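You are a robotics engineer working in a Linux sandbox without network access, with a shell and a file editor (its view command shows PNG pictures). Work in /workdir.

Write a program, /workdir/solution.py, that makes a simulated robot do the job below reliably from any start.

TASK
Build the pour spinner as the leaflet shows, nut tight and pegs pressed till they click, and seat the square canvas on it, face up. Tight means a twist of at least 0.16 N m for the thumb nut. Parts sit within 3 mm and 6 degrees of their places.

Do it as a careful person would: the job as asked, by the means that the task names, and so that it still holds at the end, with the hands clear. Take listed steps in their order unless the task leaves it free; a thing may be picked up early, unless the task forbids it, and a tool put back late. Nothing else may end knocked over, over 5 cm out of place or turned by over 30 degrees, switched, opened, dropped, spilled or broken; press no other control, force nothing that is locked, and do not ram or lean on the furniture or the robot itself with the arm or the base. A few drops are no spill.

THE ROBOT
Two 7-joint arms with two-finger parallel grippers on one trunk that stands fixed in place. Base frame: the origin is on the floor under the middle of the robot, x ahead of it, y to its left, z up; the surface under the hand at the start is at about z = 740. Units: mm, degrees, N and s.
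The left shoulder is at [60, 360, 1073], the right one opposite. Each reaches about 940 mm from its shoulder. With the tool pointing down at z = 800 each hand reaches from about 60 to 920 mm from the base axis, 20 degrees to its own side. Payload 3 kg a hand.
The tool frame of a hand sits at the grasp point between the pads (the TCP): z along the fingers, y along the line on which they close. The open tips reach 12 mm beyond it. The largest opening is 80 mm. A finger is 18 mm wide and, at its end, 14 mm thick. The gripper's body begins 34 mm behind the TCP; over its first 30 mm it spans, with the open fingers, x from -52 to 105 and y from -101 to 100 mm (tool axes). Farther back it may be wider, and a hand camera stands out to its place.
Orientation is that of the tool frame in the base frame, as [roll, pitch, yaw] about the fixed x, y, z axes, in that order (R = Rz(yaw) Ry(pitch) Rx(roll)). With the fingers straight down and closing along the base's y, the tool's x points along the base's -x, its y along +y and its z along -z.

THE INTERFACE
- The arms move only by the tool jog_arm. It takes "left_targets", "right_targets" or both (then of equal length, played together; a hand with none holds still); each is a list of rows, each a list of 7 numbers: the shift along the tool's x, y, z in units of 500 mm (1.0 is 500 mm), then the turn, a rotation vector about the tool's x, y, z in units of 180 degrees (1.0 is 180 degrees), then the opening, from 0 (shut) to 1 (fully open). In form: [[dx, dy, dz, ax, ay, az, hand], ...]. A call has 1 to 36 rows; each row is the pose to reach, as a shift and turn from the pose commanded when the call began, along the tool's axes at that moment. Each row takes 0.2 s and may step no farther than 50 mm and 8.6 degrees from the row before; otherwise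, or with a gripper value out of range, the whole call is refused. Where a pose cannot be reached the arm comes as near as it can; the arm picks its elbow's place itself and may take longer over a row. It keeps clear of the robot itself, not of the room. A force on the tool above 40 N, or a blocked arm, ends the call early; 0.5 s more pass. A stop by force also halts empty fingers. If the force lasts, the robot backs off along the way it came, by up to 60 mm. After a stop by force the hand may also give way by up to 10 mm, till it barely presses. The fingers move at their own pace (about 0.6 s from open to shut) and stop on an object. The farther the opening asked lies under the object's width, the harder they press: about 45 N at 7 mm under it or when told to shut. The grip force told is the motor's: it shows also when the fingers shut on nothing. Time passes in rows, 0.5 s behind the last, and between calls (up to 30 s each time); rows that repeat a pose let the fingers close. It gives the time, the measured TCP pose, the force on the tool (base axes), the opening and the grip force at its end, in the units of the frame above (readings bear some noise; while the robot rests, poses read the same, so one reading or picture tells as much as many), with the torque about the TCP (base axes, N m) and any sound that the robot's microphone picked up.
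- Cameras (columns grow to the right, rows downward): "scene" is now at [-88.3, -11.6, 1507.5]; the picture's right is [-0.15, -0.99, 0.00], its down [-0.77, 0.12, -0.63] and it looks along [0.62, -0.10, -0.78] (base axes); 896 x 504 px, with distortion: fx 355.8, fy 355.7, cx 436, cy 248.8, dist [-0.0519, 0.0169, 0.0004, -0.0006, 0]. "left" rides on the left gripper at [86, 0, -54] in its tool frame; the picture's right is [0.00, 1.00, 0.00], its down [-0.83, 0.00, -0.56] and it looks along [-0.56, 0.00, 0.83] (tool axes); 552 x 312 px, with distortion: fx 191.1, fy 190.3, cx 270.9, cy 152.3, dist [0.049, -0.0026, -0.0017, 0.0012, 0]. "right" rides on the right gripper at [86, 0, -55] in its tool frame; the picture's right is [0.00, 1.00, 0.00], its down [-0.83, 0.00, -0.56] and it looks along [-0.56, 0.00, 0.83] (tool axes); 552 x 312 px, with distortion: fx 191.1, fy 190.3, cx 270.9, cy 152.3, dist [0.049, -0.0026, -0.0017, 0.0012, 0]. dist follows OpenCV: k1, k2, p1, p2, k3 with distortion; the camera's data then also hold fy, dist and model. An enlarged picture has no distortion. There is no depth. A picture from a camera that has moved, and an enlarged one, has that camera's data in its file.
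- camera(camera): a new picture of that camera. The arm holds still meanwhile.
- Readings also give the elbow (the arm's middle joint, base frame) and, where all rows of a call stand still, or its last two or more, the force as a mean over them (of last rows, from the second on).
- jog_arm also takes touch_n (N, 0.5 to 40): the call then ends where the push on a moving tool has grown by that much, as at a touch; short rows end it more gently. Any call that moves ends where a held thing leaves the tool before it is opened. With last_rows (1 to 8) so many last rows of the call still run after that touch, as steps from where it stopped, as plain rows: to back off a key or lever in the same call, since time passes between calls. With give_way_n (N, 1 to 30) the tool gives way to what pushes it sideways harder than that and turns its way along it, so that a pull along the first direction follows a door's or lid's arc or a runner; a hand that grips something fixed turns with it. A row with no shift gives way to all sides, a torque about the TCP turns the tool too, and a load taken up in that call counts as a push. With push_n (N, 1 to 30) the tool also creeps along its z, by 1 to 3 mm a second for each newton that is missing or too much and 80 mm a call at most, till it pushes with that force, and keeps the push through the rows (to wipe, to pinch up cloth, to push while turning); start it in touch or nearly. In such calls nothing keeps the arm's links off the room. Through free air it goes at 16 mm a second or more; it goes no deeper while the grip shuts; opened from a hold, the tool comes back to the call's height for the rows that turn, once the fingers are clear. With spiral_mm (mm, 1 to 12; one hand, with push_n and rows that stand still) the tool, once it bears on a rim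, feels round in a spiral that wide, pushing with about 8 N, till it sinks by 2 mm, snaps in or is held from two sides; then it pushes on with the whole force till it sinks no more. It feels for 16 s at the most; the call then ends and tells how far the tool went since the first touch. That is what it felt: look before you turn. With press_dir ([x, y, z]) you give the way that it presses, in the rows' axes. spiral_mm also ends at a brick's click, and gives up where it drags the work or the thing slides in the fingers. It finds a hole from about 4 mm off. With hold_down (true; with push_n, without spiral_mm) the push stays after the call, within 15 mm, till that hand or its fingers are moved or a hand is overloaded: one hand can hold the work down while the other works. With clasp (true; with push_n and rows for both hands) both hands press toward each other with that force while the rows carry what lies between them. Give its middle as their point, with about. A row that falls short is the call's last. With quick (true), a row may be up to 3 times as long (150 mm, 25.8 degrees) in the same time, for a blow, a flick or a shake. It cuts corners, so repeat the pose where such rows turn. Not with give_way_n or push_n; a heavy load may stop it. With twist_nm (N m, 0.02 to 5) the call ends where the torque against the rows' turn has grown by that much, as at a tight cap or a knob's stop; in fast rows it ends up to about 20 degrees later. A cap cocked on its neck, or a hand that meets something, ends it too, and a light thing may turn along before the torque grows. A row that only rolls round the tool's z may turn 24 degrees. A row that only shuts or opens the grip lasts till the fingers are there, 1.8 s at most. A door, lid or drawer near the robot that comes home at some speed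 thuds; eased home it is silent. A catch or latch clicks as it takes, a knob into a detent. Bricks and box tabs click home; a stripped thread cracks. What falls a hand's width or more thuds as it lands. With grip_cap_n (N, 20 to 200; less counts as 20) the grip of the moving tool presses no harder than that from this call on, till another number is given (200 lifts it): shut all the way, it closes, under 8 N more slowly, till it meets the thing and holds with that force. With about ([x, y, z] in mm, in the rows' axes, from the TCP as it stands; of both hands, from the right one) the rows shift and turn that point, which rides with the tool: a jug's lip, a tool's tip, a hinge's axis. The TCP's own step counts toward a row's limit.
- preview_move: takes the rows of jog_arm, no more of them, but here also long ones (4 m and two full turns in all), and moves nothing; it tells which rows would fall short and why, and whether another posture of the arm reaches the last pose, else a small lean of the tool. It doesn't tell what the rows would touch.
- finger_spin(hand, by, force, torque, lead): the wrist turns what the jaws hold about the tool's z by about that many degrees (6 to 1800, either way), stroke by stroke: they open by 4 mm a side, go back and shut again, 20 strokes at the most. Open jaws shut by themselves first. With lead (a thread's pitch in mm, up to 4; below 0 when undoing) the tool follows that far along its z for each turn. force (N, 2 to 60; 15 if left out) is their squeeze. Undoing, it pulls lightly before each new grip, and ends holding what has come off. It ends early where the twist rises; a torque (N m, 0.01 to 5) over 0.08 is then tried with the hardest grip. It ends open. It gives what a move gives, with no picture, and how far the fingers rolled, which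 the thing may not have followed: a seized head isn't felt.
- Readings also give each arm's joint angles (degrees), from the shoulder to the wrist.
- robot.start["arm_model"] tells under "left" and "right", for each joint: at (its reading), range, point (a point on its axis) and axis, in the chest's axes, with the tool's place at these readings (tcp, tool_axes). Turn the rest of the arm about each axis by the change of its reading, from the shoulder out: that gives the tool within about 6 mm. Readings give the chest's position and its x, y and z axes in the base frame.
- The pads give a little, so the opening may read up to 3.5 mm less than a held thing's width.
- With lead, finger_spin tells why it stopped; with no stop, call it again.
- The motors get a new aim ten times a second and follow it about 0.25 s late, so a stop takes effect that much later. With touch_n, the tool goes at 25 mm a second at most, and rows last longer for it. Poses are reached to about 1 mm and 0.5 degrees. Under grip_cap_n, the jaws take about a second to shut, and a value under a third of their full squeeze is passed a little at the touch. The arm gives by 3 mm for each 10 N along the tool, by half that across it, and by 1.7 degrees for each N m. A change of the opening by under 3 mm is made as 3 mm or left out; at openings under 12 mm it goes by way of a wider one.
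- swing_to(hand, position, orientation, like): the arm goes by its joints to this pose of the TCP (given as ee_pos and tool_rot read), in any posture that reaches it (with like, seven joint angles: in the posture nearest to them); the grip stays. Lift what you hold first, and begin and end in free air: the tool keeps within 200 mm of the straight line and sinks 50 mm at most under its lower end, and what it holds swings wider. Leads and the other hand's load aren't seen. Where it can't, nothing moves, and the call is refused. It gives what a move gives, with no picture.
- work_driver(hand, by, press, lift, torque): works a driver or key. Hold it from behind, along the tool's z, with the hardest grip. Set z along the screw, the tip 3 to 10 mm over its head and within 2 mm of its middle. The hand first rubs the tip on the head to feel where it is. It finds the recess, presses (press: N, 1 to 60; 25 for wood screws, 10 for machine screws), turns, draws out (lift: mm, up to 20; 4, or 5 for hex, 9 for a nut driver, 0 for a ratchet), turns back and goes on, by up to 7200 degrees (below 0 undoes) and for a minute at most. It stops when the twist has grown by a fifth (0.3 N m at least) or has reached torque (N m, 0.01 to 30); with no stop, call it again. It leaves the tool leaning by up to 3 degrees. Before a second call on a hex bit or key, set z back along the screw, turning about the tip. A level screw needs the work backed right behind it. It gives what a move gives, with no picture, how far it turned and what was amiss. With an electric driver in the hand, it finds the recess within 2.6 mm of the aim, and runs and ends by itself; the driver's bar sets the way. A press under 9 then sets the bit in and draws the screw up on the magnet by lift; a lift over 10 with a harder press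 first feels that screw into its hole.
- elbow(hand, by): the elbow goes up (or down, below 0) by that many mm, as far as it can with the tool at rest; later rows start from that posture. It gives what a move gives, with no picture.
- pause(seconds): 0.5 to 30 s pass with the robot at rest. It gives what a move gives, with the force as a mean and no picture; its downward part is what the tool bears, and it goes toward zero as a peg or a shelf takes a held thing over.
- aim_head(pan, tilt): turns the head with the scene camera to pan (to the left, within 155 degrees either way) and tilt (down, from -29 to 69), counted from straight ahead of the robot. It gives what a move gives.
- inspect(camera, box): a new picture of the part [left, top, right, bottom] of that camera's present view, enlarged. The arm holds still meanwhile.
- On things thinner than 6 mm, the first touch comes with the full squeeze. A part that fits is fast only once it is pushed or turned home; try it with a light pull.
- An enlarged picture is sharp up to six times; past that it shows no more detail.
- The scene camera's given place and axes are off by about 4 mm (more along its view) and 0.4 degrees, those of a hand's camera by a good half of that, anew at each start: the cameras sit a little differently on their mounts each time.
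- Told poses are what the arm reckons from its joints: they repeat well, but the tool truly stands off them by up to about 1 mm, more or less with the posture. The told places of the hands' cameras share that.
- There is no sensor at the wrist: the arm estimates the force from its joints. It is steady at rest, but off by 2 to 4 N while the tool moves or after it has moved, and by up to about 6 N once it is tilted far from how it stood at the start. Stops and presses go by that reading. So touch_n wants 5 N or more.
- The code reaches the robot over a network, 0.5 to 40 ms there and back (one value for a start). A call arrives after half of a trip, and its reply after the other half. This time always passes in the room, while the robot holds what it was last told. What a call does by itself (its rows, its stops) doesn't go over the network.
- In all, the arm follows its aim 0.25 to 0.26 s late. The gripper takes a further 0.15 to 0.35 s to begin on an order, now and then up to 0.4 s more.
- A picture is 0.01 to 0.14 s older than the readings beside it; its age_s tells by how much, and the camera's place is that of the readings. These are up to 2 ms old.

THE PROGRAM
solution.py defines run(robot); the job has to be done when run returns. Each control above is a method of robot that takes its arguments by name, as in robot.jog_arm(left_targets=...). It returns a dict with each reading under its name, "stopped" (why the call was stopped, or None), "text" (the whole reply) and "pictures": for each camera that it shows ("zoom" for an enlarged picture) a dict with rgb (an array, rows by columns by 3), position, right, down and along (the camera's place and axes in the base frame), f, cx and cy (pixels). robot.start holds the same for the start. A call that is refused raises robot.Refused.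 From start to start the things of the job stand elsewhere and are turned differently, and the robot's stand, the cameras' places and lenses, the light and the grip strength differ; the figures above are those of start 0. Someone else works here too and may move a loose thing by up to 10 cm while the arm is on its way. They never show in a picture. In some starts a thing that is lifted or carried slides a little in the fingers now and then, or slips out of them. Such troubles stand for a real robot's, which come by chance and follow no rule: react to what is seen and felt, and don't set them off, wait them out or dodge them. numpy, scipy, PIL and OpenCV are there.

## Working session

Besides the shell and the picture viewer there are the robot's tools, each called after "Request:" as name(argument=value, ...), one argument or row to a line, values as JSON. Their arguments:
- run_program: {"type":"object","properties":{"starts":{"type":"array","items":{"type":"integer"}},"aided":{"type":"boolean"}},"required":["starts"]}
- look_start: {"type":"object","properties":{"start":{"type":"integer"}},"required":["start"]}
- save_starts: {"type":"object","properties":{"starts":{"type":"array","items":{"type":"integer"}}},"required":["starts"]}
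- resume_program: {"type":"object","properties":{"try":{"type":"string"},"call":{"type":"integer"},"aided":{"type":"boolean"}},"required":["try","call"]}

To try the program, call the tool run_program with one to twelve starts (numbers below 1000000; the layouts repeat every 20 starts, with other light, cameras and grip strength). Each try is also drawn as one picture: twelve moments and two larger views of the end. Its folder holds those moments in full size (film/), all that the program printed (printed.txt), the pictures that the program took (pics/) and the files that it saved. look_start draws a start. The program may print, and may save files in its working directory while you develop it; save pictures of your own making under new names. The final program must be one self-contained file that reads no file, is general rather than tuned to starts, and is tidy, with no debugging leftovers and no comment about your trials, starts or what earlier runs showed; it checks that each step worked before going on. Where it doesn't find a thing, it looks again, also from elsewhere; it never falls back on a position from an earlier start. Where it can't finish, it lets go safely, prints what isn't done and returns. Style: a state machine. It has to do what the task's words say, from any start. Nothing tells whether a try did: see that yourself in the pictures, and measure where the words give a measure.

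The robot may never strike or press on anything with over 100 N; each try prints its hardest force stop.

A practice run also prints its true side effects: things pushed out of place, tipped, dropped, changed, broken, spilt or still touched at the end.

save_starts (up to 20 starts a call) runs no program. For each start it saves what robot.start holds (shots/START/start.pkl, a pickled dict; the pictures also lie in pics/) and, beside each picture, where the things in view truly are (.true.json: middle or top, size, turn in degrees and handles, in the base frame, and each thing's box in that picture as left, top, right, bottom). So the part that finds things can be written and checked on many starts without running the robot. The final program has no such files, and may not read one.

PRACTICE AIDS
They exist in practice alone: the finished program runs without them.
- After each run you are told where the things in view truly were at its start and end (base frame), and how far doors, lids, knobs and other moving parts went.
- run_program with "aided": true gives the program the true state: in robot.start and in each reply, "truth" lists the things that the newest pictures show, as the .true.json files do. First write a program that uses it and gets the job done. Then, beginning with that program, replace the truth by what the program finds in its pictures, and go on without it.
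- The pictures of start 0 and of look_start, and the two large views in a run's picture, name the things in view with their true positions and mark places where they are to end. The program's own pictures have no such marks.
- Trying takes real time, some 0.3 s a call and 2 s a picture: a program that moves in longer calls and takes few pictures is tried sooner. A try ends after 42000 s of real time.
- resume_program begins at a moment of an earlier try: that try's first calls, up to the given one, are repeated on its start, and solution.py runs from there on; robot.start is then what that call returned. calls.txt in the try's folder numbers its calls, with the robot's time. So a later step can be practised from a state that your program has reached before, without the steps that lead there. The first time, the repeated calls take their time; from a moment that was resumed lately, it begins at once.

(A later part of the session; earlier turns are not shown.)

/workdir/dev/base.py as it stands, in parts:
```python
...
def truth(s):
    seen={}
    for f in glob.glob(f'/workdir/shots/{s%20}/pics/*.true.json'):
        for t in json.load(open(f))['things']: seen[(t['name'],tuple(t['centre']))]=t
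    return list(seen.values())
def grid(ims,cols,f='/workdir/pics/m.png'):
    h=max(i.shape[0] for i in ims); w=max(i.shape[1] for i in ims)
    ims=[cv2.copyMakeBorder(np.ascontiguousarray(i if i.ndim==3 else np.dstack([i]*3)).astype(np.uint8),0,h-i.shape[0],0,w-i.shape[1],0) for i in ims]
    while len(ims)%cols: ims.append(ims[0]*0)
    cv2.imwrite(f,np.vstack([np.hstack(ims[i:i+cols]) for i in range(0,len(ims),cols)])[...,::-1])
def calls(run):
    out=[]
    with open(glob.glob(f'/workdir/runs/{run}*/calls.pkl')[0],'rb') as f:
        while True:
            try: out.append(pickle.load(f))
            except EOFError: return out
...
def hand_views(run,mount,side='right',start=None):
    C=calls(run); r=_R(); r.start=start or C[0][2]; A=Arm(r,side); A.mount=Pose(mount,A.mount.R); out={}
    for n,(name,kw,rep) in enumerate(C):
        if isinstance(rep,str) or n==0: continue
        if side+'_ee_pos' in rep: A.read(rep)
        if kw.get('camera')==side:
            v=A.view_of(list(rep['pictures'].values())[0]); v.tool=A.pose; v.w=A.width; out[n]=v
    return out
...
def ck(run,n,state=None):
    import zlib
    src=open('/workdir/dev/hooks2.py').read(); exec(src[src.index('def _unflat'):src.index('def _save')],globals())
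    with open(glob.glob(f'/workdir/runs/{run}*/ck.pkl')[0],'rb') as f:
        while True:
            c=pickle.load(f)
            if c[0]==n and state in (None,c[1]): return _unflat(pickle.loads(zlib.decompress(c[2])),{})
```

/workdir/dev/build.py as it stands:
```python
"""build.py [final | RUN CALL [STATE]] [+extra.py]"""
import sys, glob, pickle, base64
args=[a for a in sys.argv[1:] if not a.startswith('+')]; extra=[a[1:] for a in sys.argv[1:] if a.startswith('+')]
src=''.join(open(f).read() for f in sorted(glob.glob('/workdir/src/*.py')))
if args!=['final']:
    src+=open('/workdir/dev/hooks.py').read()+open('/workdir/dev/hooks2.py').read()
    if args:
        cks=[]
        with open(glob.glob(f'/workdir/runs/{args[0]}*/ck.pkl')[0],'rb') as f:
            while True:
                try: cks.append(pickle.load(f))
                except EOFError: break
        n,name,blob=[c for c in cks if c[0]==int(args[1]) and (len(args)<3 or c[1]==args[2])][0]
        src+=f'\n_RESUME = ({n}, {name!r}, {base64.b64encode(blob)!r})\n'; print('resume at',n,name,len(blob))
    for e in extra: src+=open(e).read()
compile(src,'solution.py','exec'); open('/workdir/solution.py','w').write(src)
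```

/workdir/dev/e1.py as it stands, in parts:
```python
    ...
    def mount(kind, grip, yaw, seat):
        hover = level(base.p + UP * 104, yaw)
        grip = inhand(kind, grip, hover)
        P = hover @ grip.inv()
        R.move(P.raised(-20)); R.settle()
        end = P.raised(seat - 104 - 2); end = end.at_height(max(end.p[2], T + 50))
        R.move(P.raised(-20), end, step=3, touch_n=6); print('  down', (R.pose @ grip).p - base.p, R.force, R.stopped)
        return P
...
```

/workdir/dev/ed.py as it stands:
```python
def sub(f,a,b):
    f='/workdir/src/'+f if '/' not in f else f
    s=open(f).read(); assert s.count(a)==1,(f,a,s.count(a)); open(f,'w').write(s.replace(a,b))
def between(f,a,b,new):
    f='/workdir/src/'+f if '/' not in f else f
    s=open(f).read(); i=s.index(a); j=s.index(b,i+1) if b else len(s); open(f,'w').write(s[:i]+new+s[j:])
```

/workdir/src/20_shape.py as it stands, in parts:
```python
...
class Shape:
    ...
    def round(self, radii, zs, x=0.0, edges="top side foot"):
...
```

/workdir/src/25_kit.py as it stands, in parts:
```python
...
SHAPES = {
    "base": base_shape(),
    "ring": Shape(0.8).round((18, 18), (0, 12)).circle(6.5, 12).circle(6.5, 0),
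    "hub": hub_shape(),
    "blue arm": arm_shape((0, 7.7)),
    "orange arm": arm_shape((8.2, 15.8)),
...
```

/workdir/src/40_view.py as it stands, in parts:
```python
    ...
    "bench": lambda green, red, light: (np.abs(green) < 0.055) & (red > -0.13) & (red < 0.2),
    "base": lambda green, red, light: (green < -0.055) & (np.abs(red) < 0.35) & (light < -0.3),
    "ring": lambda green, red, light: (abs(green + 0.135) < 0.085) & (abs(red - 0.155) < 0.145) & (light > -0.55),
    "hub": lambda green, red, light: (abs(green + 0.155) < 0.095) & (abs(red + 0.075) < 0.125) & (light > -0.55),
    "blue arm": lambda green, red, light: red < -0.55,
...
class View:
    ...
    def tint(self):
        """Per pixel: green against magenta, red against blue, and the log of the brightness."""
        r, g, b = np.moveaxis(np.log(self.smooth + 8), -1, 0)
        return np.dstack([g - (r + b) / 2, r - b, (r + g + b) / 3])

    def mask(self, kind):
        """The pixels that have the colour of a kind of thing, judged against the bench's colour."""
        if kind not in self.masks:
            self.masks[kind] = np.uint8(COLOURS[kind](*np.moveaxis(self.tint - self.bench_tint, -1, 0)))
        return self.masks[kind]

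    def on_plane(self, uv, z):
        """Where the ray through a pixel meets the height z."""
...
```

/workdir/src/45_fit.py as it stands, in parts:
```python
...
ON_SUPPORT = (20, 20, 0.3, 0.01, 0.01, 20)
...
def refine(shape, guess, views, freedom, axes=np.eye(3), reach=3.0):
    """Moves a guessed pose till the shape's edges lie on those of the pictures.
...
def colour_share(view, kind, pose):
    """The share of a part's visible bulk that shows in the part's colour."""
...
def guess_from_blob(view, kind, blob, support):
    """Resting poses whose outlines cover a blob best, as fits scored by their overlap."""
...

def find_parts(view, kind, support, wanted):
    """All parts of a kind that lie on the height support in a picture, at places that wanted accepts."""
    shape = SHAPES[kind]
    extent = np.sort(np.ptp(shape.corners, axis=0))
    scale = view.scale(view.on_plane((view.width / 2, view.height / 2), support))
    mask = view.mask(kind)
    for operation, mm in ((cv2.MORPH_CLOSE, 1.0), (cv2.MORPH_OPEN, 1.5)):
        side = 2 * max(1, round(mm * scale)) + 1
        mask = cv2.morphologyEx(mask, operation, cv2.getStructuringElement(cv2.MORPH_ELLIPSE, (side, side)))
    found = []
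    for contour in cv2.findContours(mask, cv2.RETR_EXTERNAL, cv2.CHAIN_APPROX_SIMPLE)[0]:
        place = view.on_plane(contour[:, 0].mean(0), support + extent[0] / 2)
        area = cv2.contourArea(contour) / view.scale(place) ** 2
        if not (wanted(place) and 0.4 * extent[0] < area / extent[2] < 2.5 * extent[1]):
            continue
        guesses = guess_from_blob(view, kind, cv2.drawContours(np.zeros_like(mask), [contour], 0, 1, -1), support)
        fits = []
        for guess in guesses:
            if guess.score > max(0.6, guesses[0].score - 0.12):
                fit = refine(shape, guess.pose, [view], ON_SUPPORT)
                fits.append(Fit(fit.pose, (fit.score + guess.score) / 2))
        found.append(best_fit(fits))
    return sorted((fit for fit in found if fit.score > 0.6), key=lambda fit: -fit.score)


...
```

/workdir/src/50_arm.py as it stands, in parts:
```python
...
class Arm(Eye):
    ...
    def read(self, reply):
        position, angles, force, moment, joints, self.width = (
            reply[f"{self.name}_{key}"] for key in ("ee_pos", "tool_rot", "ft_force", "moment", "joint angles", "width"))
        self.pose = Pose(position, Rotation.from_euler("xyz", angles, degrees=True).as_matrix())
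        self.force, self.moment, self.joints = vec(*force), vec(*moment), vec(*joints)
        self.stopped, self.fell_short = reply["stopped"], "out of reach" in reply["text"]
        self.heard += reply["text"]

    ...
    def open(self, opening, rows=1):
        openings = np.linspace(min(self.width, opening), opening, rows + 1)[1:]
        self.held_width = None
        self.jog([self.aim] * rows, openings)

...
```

```bash
cd /workdir && sed -n 331,540p src/70_job.py; cat dev/hooks.py dev/hooks2.py dev/base.py dev/ed.py dev/sm.py dev/a6.py
```

```text
            spin = 90 * round(spin / 90)
        return tool.turned(turn(UP * spin), self.seat.p)

    @property
    def pin_top(self):
        return SEATS["peg"] + STUD_HEIGHT if self.part.kind == "peg" else SPINDLE_TOP

    def offer(self):
        kind, taken = self.part.kind, self.grip
        if kind in ("blue arm", "orange arm", "peg"):
            self.seat = self.seat_for(kind)
            self.travel(self.holding_at(self.pin_top + 22) @ Pose((0, 45 * (kind == "blue arm"), 0)))
            self.measure_cross()
        self.seat = self.seat_for(kind)
        self.travel(self.holding_at(self.pin_top + 22))
        held = (self.arm.pose @ self.grip)(self.part.shape.corners.clip(-35, 35))
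        view = self.arm.look_at(np.vstack([held, self.seat.at_height(self.bench.z + SPINDLE_SHOULDER).p]), 14)
        if not self.measure_grip(view) or taken.gap(self.grip)[1] > (4 if kind in ("nut", "peg") else 12):
            return State.SET_DOWN
        if kind in ("nut", "peg"):
            self.measure_pin(view)
        return State.INSERT

    def height_held(self):
        return (self.arm.pose @ self.grip).p[2] - self.bench.z

    def lower_to(self, height):
        """Lowers the held part till its underside is at a height or it meets something."""
        self.arm.feel(self.arm.aim.raised(height - self.height_held()), step=2.5)

    def lift_off(self):
        """Takes the part back up, to aim anew."""
        self.misses += 1
        self.arm.move(self.arm.aim.raised(self.pin_top + 8 - self.height_held()), step=4)
        self.arm.settle()
        return State.OFFER

    def insert(self):
        """Leads the part onto its pin. The palm keeps the ring from being led home; it slides the last bit."""
        arm, kind = self.arm, self.part.kind
        aside = Pose((AIM_SPREAD[self.misses % len(AIM_SPREAD)], 0, 0))
        arm.home_in(self.holding_at(self.pin_top + 1.2) @ aside, self.grip.p, 0.25 if kind in ("nut", "peg") else 0.45)
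        arm.heard = ""
        depth = max(SEATS[kind] - 1, SPINDLE_TOP + 2.5 - PALM_DEPTH - self.grip.p[2])
        self.lower_to(depth)
        if kind == "peg":
            return State.PRESS_HOME
        entered = SPINDLE_TOP - 2 if kind == "nut" else depth + 3.5
        for radius in (2.5, 2.5, 3.5, 2.5):
            if self.height_held() > entered:
                arm.rub(radius)
                self.lower_to(depth)
        if self.height_held() > entered:
            return self.lift_off()
        return State.SCREW_DOWN if kind == "nut" else State.LET_GO

    def screw_down(self):
        """A single rise of the twist may be a stiff spot; the nut is tight when it rises twice in a row."""
        arm, rises = self.arm, 0
        start, arm.held_width = arm.pose, None
        for _ in range(8):
            arm.command("finger_spin", by=1800, force=15, torque=NUT_TORQUE, lead=THREAD_PITCH)
            arm.opening = round(arm.width)
            if arm.stopped and "twist" not in arm.stopped:
                break
            rises = rises + 1 if arm.stopped else 0
            if rises == 2:
                return State.LET_GO
            arm.move(*arm.chain.sweep(arm.aim, start.at_height(arm.aim.p[2])))
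        raise Trouble("the nut did not come tight")

    def press_home(self):
        """The cross tips a little under the push, and the hand leans with it."""
        arm, axis, start = self.arm, self.bench.base.pose.p, self.arm.aim
        lean = turn(2.0 * unit(np.cross(UP, self.seat.p - axis)))
        arm.jog([start.turned(lean, self.seat.p).raised(-3)] * 2)
        for _ in range(12):
            snapped = "snap" in arm.heard
            arm.jog([arm.aim.raised(-depth) for depth in (1, 2, 2.5 + 1.5 * snapped)])
            beside_hole = arm.force[2] > 9 and self.height_held() > SEATS["peg"] + 1.5
            if snapped or beside_hole or arm.stopped or norm(arm.force) > PEG_PRESS:
                break
        arm.follow([start], 3)
        if "snap" not in arm.heard:
            return self.lift_off()
        drift = wrap(bearing(self.seat.p - axis) - 45, 90)
        self.seat = self.seat.turned(turn(-drift * UP), axis)
        arm.follow([self.holding_at(SEATS["peg"])], 2)
        self.bench.spin(-drift)
        return State.LET_GO

    def let_go(self):
        self.part.pose = self.arm.pose @ self.grip
        self.arm.open(WIDTHS[self.part.kind] + JAW_PLAY)
        self.withdraw(self.bench.z + 135 - self.arm.aim.p[2])
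        self.arm.settle()
        return State.CHECK

    def check(self):
        part = self.part
        seat = level(self.seat.p, part.pose.yaw)
        view = self.look_at(seat(part.shape.corners), 12)
        fit = refine(part.shape, seat, [view], ON_PIN)
        if fit.score < 0.5 or norm(fit.pose.p - seat.p) > 2.5:
            raise Trouble(f"the {part.kind} does not sit in its place")
        part.pose = level(seat.p, fit.pose.yaw)
        return self.step_done()

    def step_done(self):
        self.bench.loose.remove(self.part)
        self.bench.fitted.append(self.part)
        self.step, self.moves, self.misses = self.step + 1, 0, 0
        return State.NEXT_STEP

    # -------------------------------------------------------------- states: the canvas

    def measure_canvas(self, freedom):
        canvas = self.part
        self.travel(Pose(canvas.middle + (-25, 0, 130), fingers_down(0) @ turn((0, 15, 0))), WIDE_OPEN)
        view = self.arm.look_at(canvas.pose(canvas.shape.corners), 20)
        fit = refine(canvas.shape, canvas.pose, [view], freedom, reach=8)
        if not convincing("canvas", fit):
            raise Trouble("the canvas is not where it was")
        canvas.pose = fit.pose

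    def take_canvas(self):
        self.use(self.fitter)
        arm, bench, canvas = self.arm, self.bench, self.part
        self.travel(Pose(bench.base.pose.p + (-25, 0, 180), fingers_down(0) @ turn((0, 15, 0))), WIDE_OPEN)
        self.measure_cross()
        self.measure_canvas(ON_SUPPORT)
        canvas.pose = level(canvas.pose.p, 80 + wrap(canvas.pose.yaw - 80, 90))
        way = scoop(canvas.pose, REST_HALF_WIDTH, bench.terrain(canvas))
        self.travel(way.beside.raised(30))
        rotor, axis = bench.rotor(), bench.base.pose
        self.head.agree(refine(rotor, axis, [self.head.look_at(axis(rotor.corners), 15)], ON_SUPPORT).pose, axis)
        if arm.feel(way.beside, way.under, step=5, force=10) > 3 or arm.feel(way.pinch, step=5, force=12) > 3:
            raise Trouble("the hand met something at the canvas")
        arm.jog([arm.aim] * 8, np.linspace(WIDE_OPEN, CANVAS_THICKNESS + 2, 8))
        arm.grip(CANVAS_THICKNESS)
        self.grip = EDGE_GRIP.inv()
        self.withdraw(30)
        return State.SEAT_CANVAS

    def seat_canvas(self):
        arm, canvas = self.arm, self.part
        self.seat = self.seat_for("canvas")
        way = scoop(self.seat, PEG_RIM, Terrain(heights_with(self.bench.clutter, self.bench.fixtures)))
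        tipped = way.pinch @ EDGE_GRIP.inv()
        self.travel(tipped.raised(22) @ self.grip.inv())
        held = arm.pose @ self.grip
        views = [arm.look_wide(), self.head.look_at(held(canvas.shape.corners), 25)]
        fit = refine(canvas.shape, held, views, (9, 0.3, 9, 2, 9, 1), arm.pose.R, reach=6)
        self.grip = arm.pose.inv() @ fit.pose
        pinch = tipped @ self.grip.inv()
        arm.move(pinch.raised(13), step=8)
        arm.settle()
        arm.feel(pinch.raised(11), pinch, step=2, force=5)
        arm.open(WIDE_OPEN, rows=10)
        canvas.pose = self.seat
        arm.feel(way.under, way.beside, step=5, force=10)
        self.withdraw(40)
        return State.CHECK_CANVAS

    def check_canvas(self):
        self.measure_canvas(ANYWHERE)
        distance, angle = self.part.pose.gap(self.seat)
        if distance > 3 or angle > 4:
            raise Trouble("the canvas does not sit on the pegs")
        return self.step_done()

    # -------------------------------------------------------------- states: setbacks and the end

    def recover(self):
        if self.bench is None:
            return State.SURVEY
        if self.part.kind == "canvas":
            return State.FINISH
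        if self.arm.held_width:
            return State.SET_DOWN
        self.arm.open(min(WIDE_OPEN, round(self.arm.width) + JAW_PLAY))
        self.arm.settle()
        self.withdraw(max(0.0, self.bench.z + 135 - self.arm.aim.p[2]))
        return State.SEARCH

    def finish(self):
        if self.step < len(STEPS):
            print(f"Not fitted: {', '.join(STEPS[self.step:])}. Last trouble: {self.trouble}.")
        if self.bench is not None:
            self.park()
        return State.DONE


def run(robot):
    Builder(robot).run()

# ---- dev hooks
import pickle, time, traceback
np.set_printoptions(precision=2, suppress=True, linewidth=170)
_LOG = []
def log(*a):
    with open('dev.txt', 'a') as f: print(f'[{_N[0]}]', *a, file=f)
_N = [0]
def fmt(P): return 'None' if P is None else f'{P.p.round(2)} rv{turn_of(P.R).round(1)}'
class Proxy:
    def __init__(s, robot):
        s._r = robot; s.start = robot.start; s.Refused = robot.Refused
        s._f = open('calls.pkl', 'wb'); pickle.dump(('start', {}, dict(robot.start)), s._f)
    def __getattr__(s, name):
        def call(**kw):
            _N[0] += 1
            try: r = getattr(s._r, name)(**kw)
            except s.Refused as e:
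                pickle.dump((name, kw, str(e)), s._f); log('REFUSED', name, e); raise
            pickle.dump((name, kw, dict(r)), s._f); s._f.flush()
            extra = [l for l in r['text'].split('\n') if not l.startswith(('left_', 'right_', 'chest', 'head pan', 't: '))]
            side = 'left' if 'left_targets' in kw or kw.get('hand') == 'left' else 'right'
            with open('trace.txt', 'a') as f:
                print(_N[0], r.get('t'), name, side[0], {k: (len(v) if 'targets' in k else v) for k, v in kw.items()}, *(r.get(side + '_' + k, '') for k in ('ee_pos', 'tool_rot', 'ft_force', 'width', 'finger_force', 'joint angles')), ' | '.join(extra)[:400] if name not in ('inspect', 'camera') else '', file=f)
            return r
        return call

def _wrap_states():
    for st in State:
        if st is State.DONE: continue
        def make(name, f):
            def g(self):
                import copy
                r = self.robot; objs = [self, self.head, self.fitter, self.helper]
                for o in objs: o.robot = None
                try: pickle.dump((name, self), open(f'ck_{_N[0]:03d}_{name}.pkl', 'wb')) if False else _save(name, self)
                finally:
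                    for o in objs: o.robot = r
                t = time.process_time()
                log('==', name, self.part.kind if self.part else '', fmt(self.part.pose) if self.part and name in ('approach', 'grasp') else '')
                try: return f(self)
                except (Trouble, r.Refused) as e:
                    log('TROUBLE', e); _LOG.append(e)
                    if len(_LOG) < 7: print(f'[{_N[0]}] {name} {self.part.kind if self.part else ""}: {str(e)[:70]}')
                    if len(_LOG) > 12: self.moves = 999
                    raise
                finally:
                    if time.process_time() - t > 8: log('cpu', round(time.process_time() - t, 1))
            return g
        setattr(Builder, st.name.lower(), make(st.name.lower(), getattr(Builder, st.name.lower())))
def _flat(o, memo):
    if isinstance(o, Shape): return ('@shape', next(k for k, v in SHAPES.items() if v is o))
    if isinstance(o, tuple) and hasattr(o, '_fields'): return ('@nt', type(o).__name__, [_flat(x, memo) for x in o])
    if isinstance(o, Exception): return str(o)
    if isinstance(o, (list, tuple)): return ('@seq', isinstance(o, tuple), [_flat(x, memo) for x in o])
    if isinstance(o, (Builder, Eye, Bench, Thing, Pose, Chain)):
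        if id(o) in memo: return ('@ref', id(o))
        memo[id(o)] = o
        return ('@obj', type(o).__name__, id(o), {k: ({**v, 'rgb': np.zeros(np.shape(v['rgb']), np.uint8)} if k == 'lens' else _flat(v, memo)) for k, v in vars(o).items()})
    return o
def _unflat(o, memo):
    if not (isinstance(o, tuple) and o and isinstance(o[0], str) and o[0][:1] == '@'): return o
    if o[0] == '@shape': return SHAPES[o[1]]
    if o[0] == '@nt': return globals()[o[1]](*[_unflat(x, memo) for x in o[2]])
    if o[0] == '@seq': return (tuple if o[1] else list)(_unflat(x, memo) for x in o[2])
    if o[0] == '@ref': return memo[o[1]]
    x = memo[o[2]] = object.__new__(globals()[o[1]])
    for k, v in o[3].items(): x.__dict__[k] = _unflat(v, memo)
    return x
def _save(name, b):
    import zlib
    with open('ck.pkl', 'ab') as f: pickle.dump((_N[0], name, zlib.compress(pickle.dumps(_flat(b, {})), 1)), f)
def _wrap_fn(owner, name, show):
    f = getattr(owner, name) if owner else globals()[name]
    def g(*a, **k):
        r = f(*a, **k); s = show(r, *a)
        if s: log('  ', name, s)
        return r
    setattr(owner, name, g) if owner else globals().__setitem__(name, g)
def _show_refine(r, shape, guess, *a):
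    import sys
    fr = sys._getframe(2).f_code.co_name
    if fr in ('find_parts', '<genexpr>') or sys._getframe(3).f_code.co_name == '<genexpr>': return None
    return f'{fr} {next((k for k, v in SHAPES.items() if v is shape), "")} s={r.score:.2f} at {r.pose.p.round(1)} d={(r.pose.p - guess.p).round(2)} r={turn_of(r.pose.R @ guess.R.T).round(1)}'
_RESUME = None
def _install():
    _wrap_states()
    _wrap_fn(None, 'refine', _show_refine)
    _wrap_fn(None, 'find_parts', lambda r, v, kind, *a: kind + ' ' + ' | '.join(f'{f.score:.2f} {f.pose(SHAPES[kind].middle).round()} t{f.pose.tilt:.0f}' for f in r))
    _wrap_fn(Builder, 'choose', lambda r, b, part: 'None' if r is None else f'{r.arm.name} cost {r.cost:.1f} {r.grasp.p.round()} yaw {hand_yaw(r.grasp):.0f} lean {angle_between(r.grasp.R[:, 2], -UP):.0f} ' + ('direct' if r.release is None else f'release {r.release.p.round()}'))
    _wrap_fn(Builder, 'measure_grip', lambda r, b, *a: f'{r} {fmt(b.grip)}')
    _wrap_fn(Builder, 'lower_to', lambda r, b, *a: f'{b.height_held():.1f} off {((b.arm.pose @ b.grip).p - b.seat.p)[:2] @ b.arm.pose.R[:2, :2]}')
    _wrap_fn(Arm, 'home_in', lambda r, arm, pose, point, tol: f'miss {(arm.pose(point) - pose(point)) @ pose.R}')
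    _wrap_fn(None, 'scoop', lambda r, *a: ' '.join(f'{p.p.round()} dip {90 - angle_between(p.R[:, 2], -UP):.1f}' for p in r))
def run(robot):
    _install()
    proxy = Proxy(robot)
    if _RESUME is None:
        b, state = Builder(proxy), State.SURVEY
    else:
        import zlib, base64
        n, name, blob = _RESUME; _N[0] = n
        b, state = _unflat(pickle.loads(zlib.decompress(base64.b64decode(blob))), {}), State[name.upper()]
        b.__dict__.setdefault('misses', 0)
        for o in (b, b.head, b.fitter, b.helper): o.robot = proxy
    state = globals().get('_before', lambda b, s: s)(b, state)
    b.run(state)
    print('steps done', b.step, 'cpu', round(time.process_time()))
import glob, pickle, json, sys, time
for _f in sorted(glob.glob('/workdir/src/*.py')): exec(compile(open(_f).read(),_f,'exec'))
np.set_printoptions(precision=2,suppress=True,linewidth=170)
def truth(s):
    seen={}
    for f in glob.glob(f'/workdir/shots/{s%20}/pics/*.true.json'):
        for t in json.load(open(f))['things']: seen[(t['name'],tuple(t['centre']))]=t
    return list(seen.values())
def grid(ims,cols,f='/workdir/pics/m.png'):
    h=max(i.shape[0] for i in ims); w=max(i.shape[1] for i in ims)
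    ims=[cv2.copyMakeBorder(np.ascontiguousarray(i if i.ndim==3 else np.dstack([i]*3)).astype(np.uint8),0,h-i.shape[0],0,w-i.shape[1],0) for i in ims]
    while len(ims)%cols: ims.append(ims[0]*0)
    cv2.imwrite(f,np.vstack([np.hstack(ims[i:i+cols]) for i in range(0,len(ims),cols)])[...,::-1])
def calls(run):
    out=[]
    with open(glob.glob(f'/workdir/runs/{run}*/calls.pkl')[0],'rb') as f:
        while True:
            try: out.append(pickle.load(f))
            except EOFError: return out
def fmt(P): return 'None' if P is None else f'{P.p.round(2)} rv{turn_of(P.R).round(1)}'
class _R: pass
def hand_views(run,mount,side='right',start=None):
    C=calls(run); r=_R(); r.start=start or C[0][2]; A=Arm(r,side); A.mount=Pose(mount,A.mount.R); out={}
    for n,(name,kw,rep) in enumerate(C):
        if isinstance(rep,str) or n==0: continue
        if side+'_ee_pos' in rep: A.read(rep)
        if kw.get('camera')==side:
            v=A.view_of(list(rep['pictures'].values())[0]); v.tool=A.pose; v.w=A.width; out[n]=v
    return out
def draw(v,*items,z=1.5):
    im=cv2.resize(v.rgb,None,fx=z,fy=z,interpolation=cv2.INTER_CUBIC)
    for (sh,P),c in zip(items,[(0,255,0),(255,0,255),(255,255,0),(0,255,255)]*4):
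        pts=P(sh.outline(P.inv()(v.pose.p))[0]); pts=pts[~v.cover.hides(pts,v.pose.p,-.8)]
        for u in (v.project(pts)+.5)*z-.5:
            if 0<=u[0]<im.shape[1]-1 and 0<=u[1]<im.shape[0]-1: im[int(round(u[1])),int(round(u[0]))]=c
    return im
def hmap(H,z=1): return cv2.resize(cv2.applyColorMap((np.sqrt(np.clip(H/270,0,1))*255).astype(np.uint8)[::-1,::-1].copy(),cv2.COLORMAP_TURBO)[...,::-1],None,fx=z,fy=z,interpolation=0)
def ck(run,n,state=None):
    import zlib
    src=open('/workdir/dev/hooks2.py').read(); exec(src[src.index('def _unflat'):src.index('def _save')],globals())
    with open(glob.glob(f'/workdir/runs/{run}*/ck.pkl')[0],'rb') as f:
        while True:
            c=pickle.load(f)
            if c[0]==n and state in (None,c[1]): return _unflat(pickle.loads(zlib.decompress(c[2])),{})
def sub(f,a,b):
    f='/workdir/src/'+f if '/' not in f else f
    s=open(f).read(); assert s.count(a)==1,(f,a,s.count(a)); open(f,'w').write(s.replace(a,b))
def between(f,a,b,new):
    f='/workdir/src/'+f if '/' not in f else f
    s=open(f).read(); i=s.index(a); j=s.index(b,i+1) if b else len(s); open(f,'w').write(s[:i]+new+s[j:])
# sm.py RUN : compact state sequence and lowest scores per start
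import sys,glob,re
ab=dict(survey='SV',next_step='',search='SEARCH',approach='a',grasp='g',set_down='d',offer='o',insert='i',screw_down='s',press_home='p',let_go='',check='c',recover='REC',finish='F')
for d in sorted(glob.glob(f'/workdir/runs/{sys.argv[1]}*')):
    out=[];last=None;low={}
    for l in open(d+'/dev.txt'):
        m=re.match(r'\[(\d+)\] == (\w+) ?([a-z ]*)',l)
        if m:
            k=m[3].strip(); s=ab.get(m[2],m[2].upper()[:4])
            if s and k!=last and m[2] not in('search','recover'): out.append(' '+k[:4]+':'); last=k
            out.append(s+(f'@{m[1]}' if s in('SEARCH','REC') else '')+(',' if s=='c' else ''))
        if 'lower_to' in l: out.append('.')
        m=re.search(r'refine (\w+) ([a-z ]*?) ?s=([\d.]+)',l)
        if m: low[m[1]+' '+m[2]]=min(low.get(m[1]+' '+m[2],1),float(m[3]))
    print(d.split('_')[-1],''.join(out)[:420]); print('    ',{k:v for k,v in low.items() if v<0.72 and not k.startswith(('take_c','seat_c'))}, [l.split()[0]+l.split('heard')[1].strip() for l in open(d+'/trace.txt') if 'heard' in l and 'heard: snap' not in l])
exec(open('/workdir/dev/base.py').read())
for s in (0,1,2,3,5,6,7,8,9):
    run=f'017_start{s}'; C=calls(run); n=next(i for i,c in enumerate(C) if c[0]=='inspect' and c[1]['camera']=='scene')
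    b=ck(run,n); v=b.head.view_of(C[n][2]['pictures']['zoom']); t=time.time()
    f=find_flat(v,'canvas',b.bench.z+35); T={x['name']:x for x in truth(s)}
    out=[(f.pose.p-T['square canvas']['centre'])[:2].round(1),round(f.score,2),round(time.time()-t,1)]
    for k in ('hub','ring'): out+=[k,[round(x.score,2) for x in find_parts(v,k,b.bench.z,lambda p:True)]]
    V=hand_views(run,b.fitter.mount.p)
    import re
    for l in open(f'runs/{run}/dev.txt'):
        m=re.match(r'\[(\d+)\]    find_parts (hub|ring)',l)
        if m and int(m[1]) in V and int(m[1])<60:
            w=V[int(m[1])]; w.bench_tint=b.fitter.bench_tint; out+=[m[2],[round(x.score,2) for x in find_parts(w,m[2],b.bench.z,lambda p:True)]]
    print(s,str(out).replace('np.float64',''))
```

```bash
cd /workdir && cat > dev/a7.py <<'EOF'
exec(open('/workdir/dev/base.py').read())
import re
ims=[]
for s in (0,1,2,3,5,6,7,8,9):
    run=f'017_start{s}'; C=calls(run); n=next(i for i,c in enumerate(C) if c[0]=='inspect' and c[1]['camera']=='scene')
    b=ck(run,n)
    V=hand_views(run,b.fitter.mount.p)
    T={x['name']:x for x in truth(s)}
    for l in open(f'runs/{run}/dev.txt'):
        m=re.match(r'\[(\d+)\]    find_parts (hub)',l)
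        if m and int(m[1]) in V and int(m[1])<70:
            w=V[int(m[1])]; w.bench_tint=b.fitter.bench_tint
            part=[p for p in b.bench.loose if p.kind=='hub'][0]
            fit=refine(part.shape,part.pose,[w],ON_SUPPORT,reach=6)
            print(s,m[1],round(fit.score,2),round(colour_share(w,'hub',fit.pose),2),[round(x.score,2) for x in find_parts(w,'hub',b.bench.z,lambda p:True)], w.bench_tint)
            if s in (5,6,9,0):
                ims+= [cv2.resize(w.rgb,(450,254)),cv2.resize(w.mask('hub')*255,(450,254)),cv2.resize(np.uint8(np.clip((w.tint[...,2]-w.bench_tint[2]+1.2)*150,0,255)),(450,254))]
            break
grid(ims,3)
EOF
python3 dev/a7.py
```

```text
0 50 0.82 0.99 [np.float64(0.88)] [ 0.11 -0.12  4.84]
1 53 0.84 0.98 [np.float64(0.89)] [ 0.12 -0.06  5.05]
2 50 0.85 0.87 [np.float64(0.8)] [0.13 0.02 4.87]
3 53 0.88 0.99 [np.float64(0.9)] [ 0.14 -0.09  4.61]
5 52 0.86 0.81 [] [ 0.11 -0.06  4.7 ]
6 50 0.84 0.77 [] [ 0.13 -0.17  4.8 ]
7 51 0.07 0.06 [] [ 0.11 -0.17  4.7 ]
8 51 0.9 0.96 [np.float64(0.88)] [ 0.15 -0.05  4.87]
9 50 0.85 0.99 [np.float64(0.9)] [ 0.13 -0.06  4.71]
```

View /workdir/pics/m.png

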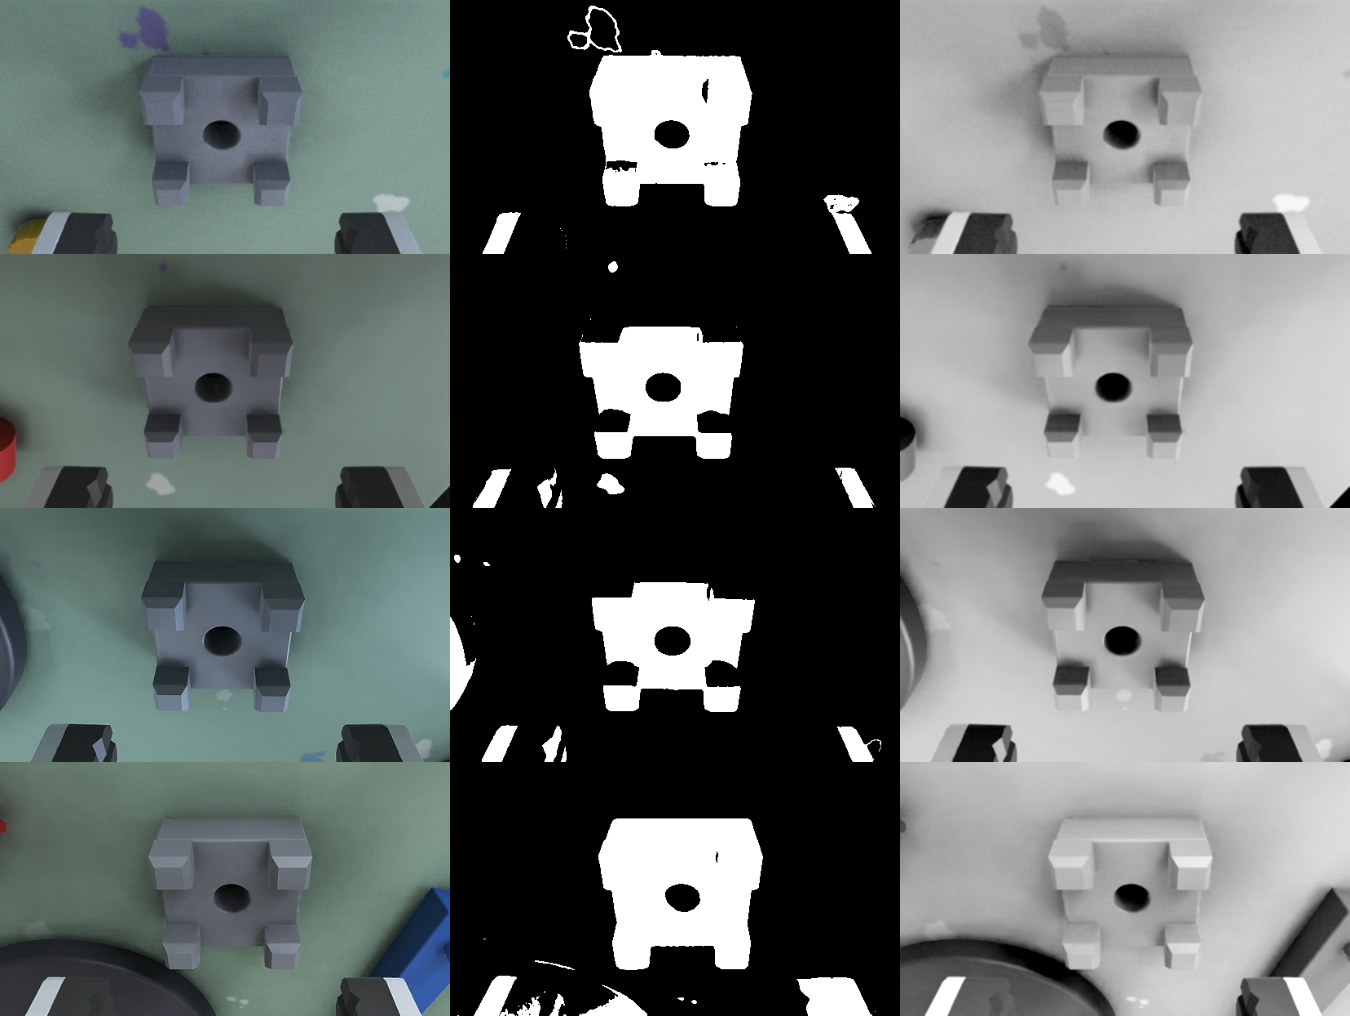

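```bash
cd /workdir && python3 - <<'EOF'
exec(open('dev/ed.py').read())
sub('40_view.py','(abs(red - 0.155) < 0.145) & (light > -0.55),','(abs(red - 0.155) < 0.145),')
sub('40_view.py','(abs(red + 0.075) < 0.125) & (light > -0.55),','(abs(red + 0.075) < 0.125),')
sub('40_view.py','''    "base": lambda''','''    "lit": lambda green, red, light: light > -0.55,
    "base": lambda''')
between('45_fit.py','def find_parts(','        place = view.on_plane(contour','''def blobs(view, kind, support):
    """Outlines of the patches in a part's colour. Grey ones are also taken without what is as dark as the base."""
    scale = view.scale(view.on_plane((view.width / 2, view.height / 2), support))
    for mask in [view.mask(kind)] + [view.mask(kind) & view.mask("lit")] * (kind in ("ring", "hub")):
        for operation, mm in ((cv2.MORPH_CLOSE, 1.0), (cv2.MORPH_OPEN, 1.5)):
            side = 2 * max(1, round(mm * scale)) + 1
            mask = cv2.morphologyEx(mask, operation, cv2.getStructuringElement(cv2.MORPH_ELLIPSE, (side, side)))
        yield from cv2.findContours(mask, cv2.RETR_EXTERNAL, cv2.CHAIN_APPROX_SIMPLE)[0]


def find_parts(view, kind, support, wanted):
    """All parts of a kind that lie on the height support in a picture, at places that wanted accepts."""
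    shape, found = SHAPES[kind], []
    extent = np.sort(np.ptp(shape.corners, axis=0))
    for contour in blobs(view, kind, support):
''')
sub('45_fit.py','''        guesses = guess_from_blob(view, kind, cv2.drawContours(np.zeros_like(mask), [contour], 0, 1, -1), support)
''','''        blob = cv2.drawContours(np.zeros((view.height, view.width), np.uint8), [contour], 0, 1, -1)
        guesses = guess_from_blob(view, kind, blob, support)
''')
EOF
python3 dev/a7.py && python3 dev/a6.py && python3 dev/build.py
```

```text
0 50 0.82 1.0 [np.float64(0.88), np.float64(0.88)] [ 0.11 -0.12  4.84]
1 53 0.84 1.0 [np.float64(0.89), np.float64(0.89)] [ 0.12 -0.06  5.05]
2 50 0.85 1.0 [np.float64(0.89), np.float64(0.8)] [0.13 0.02 4.87]
3 53 0.88 1.0 [np.float64(0.9), np.float64(0.9)] [ 0.14 -0.09  4.61]
5 52 0.86 1.0 [np.float64(0.88)] [ 0.11 -0.06  4.7 ]
6 50 0.84 0.99 [np.float64(0.88)] [ 0.13 -0.17  4.8 ]
7 51 0.07 0.06 [] [ 0.11 -0.17  4.7 ]
8 51 0.9 1.0 [np.float64(0.92), np.float64(0.88)] [ 0.15 -0.05  4.87]
9 50 0.85 1.0 [np.float64(0.9)] [ 0.13 -0.06  4.71]
0 [array([-1.1, -1. ]), 0.85, 0.3, 'hub', [(0.86), (0.86)], 'ring', [(0.96), (0.96)], 'ring', [(0.98), (0.98)], 'hub', [(0.88), (0.88)]]
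1 [array([ 2.5, -1.1]), 0.82, 0.3, 'hub', [(0.91), (0.91)], 'ring', [(0.92), (0.92)], 'ring', [(0.98), (0.98)], 'hub', [(0.89), (0.89)]]
2 [array([-3.9, -2.3]), 0.87, 0.3, 'hub', [(0.88), (0.88)], 'ring', [(0.93), (0.93)], 'ring', [(0.99), (0.99)], 'hub', [(0.89), (0.8)]]
3 [array([-2.2, -0.7]), 0.82, 0.3, 'hub', [(0.88), (0.88)], 'ring', [(0.94), (0.94)], 'ring', [(0.99), (0.99)], 'hub', [(0.9), (0.9)]]
5 [array([ 0., -5.]), 0.81, 0.3, 'hub', [(0.86), (0.86)], 'ring', [(0.95), (0.95)], 'ring', [(0.99), (0.99)], 'hub', [(0.88)]]
6 [array([-1.9,  3.6]), 0.91, 0.3, 'hub', [(0.84), (0.84)], 'ring', [(0.94), (0.94)], 'ring', [(0.98), (0.98)], 'hub', [(0.88)]]
7 [array([-4. , -0.5]), 0.81, 0.3, 'hub', [(0.88), (0.88)], 'ring', [(0.97), (0.97)], 'ring', [(0.99), (0.99)], 'hub', [], 'hub', [(0.9), (0.9)]]
8 [array([-2.3, -0.5]), 0.86, 0.2, 'hub', [(0.84), (0.84)], 'ring', [(0.92), (0.92)], 'ring', [(0.98), (0.98)], 'hub', [(0.92), (0.88)]]
9 [array([-1.1,  1. ]), 0.87, 0.3, 'hub', [(0.86), (0.86)], 'ring', [(0.97), (0.97)], 'ring', [(0.99), (0.99)], 'hub', [(0.9)], 'hub', [(0.9)]]
```

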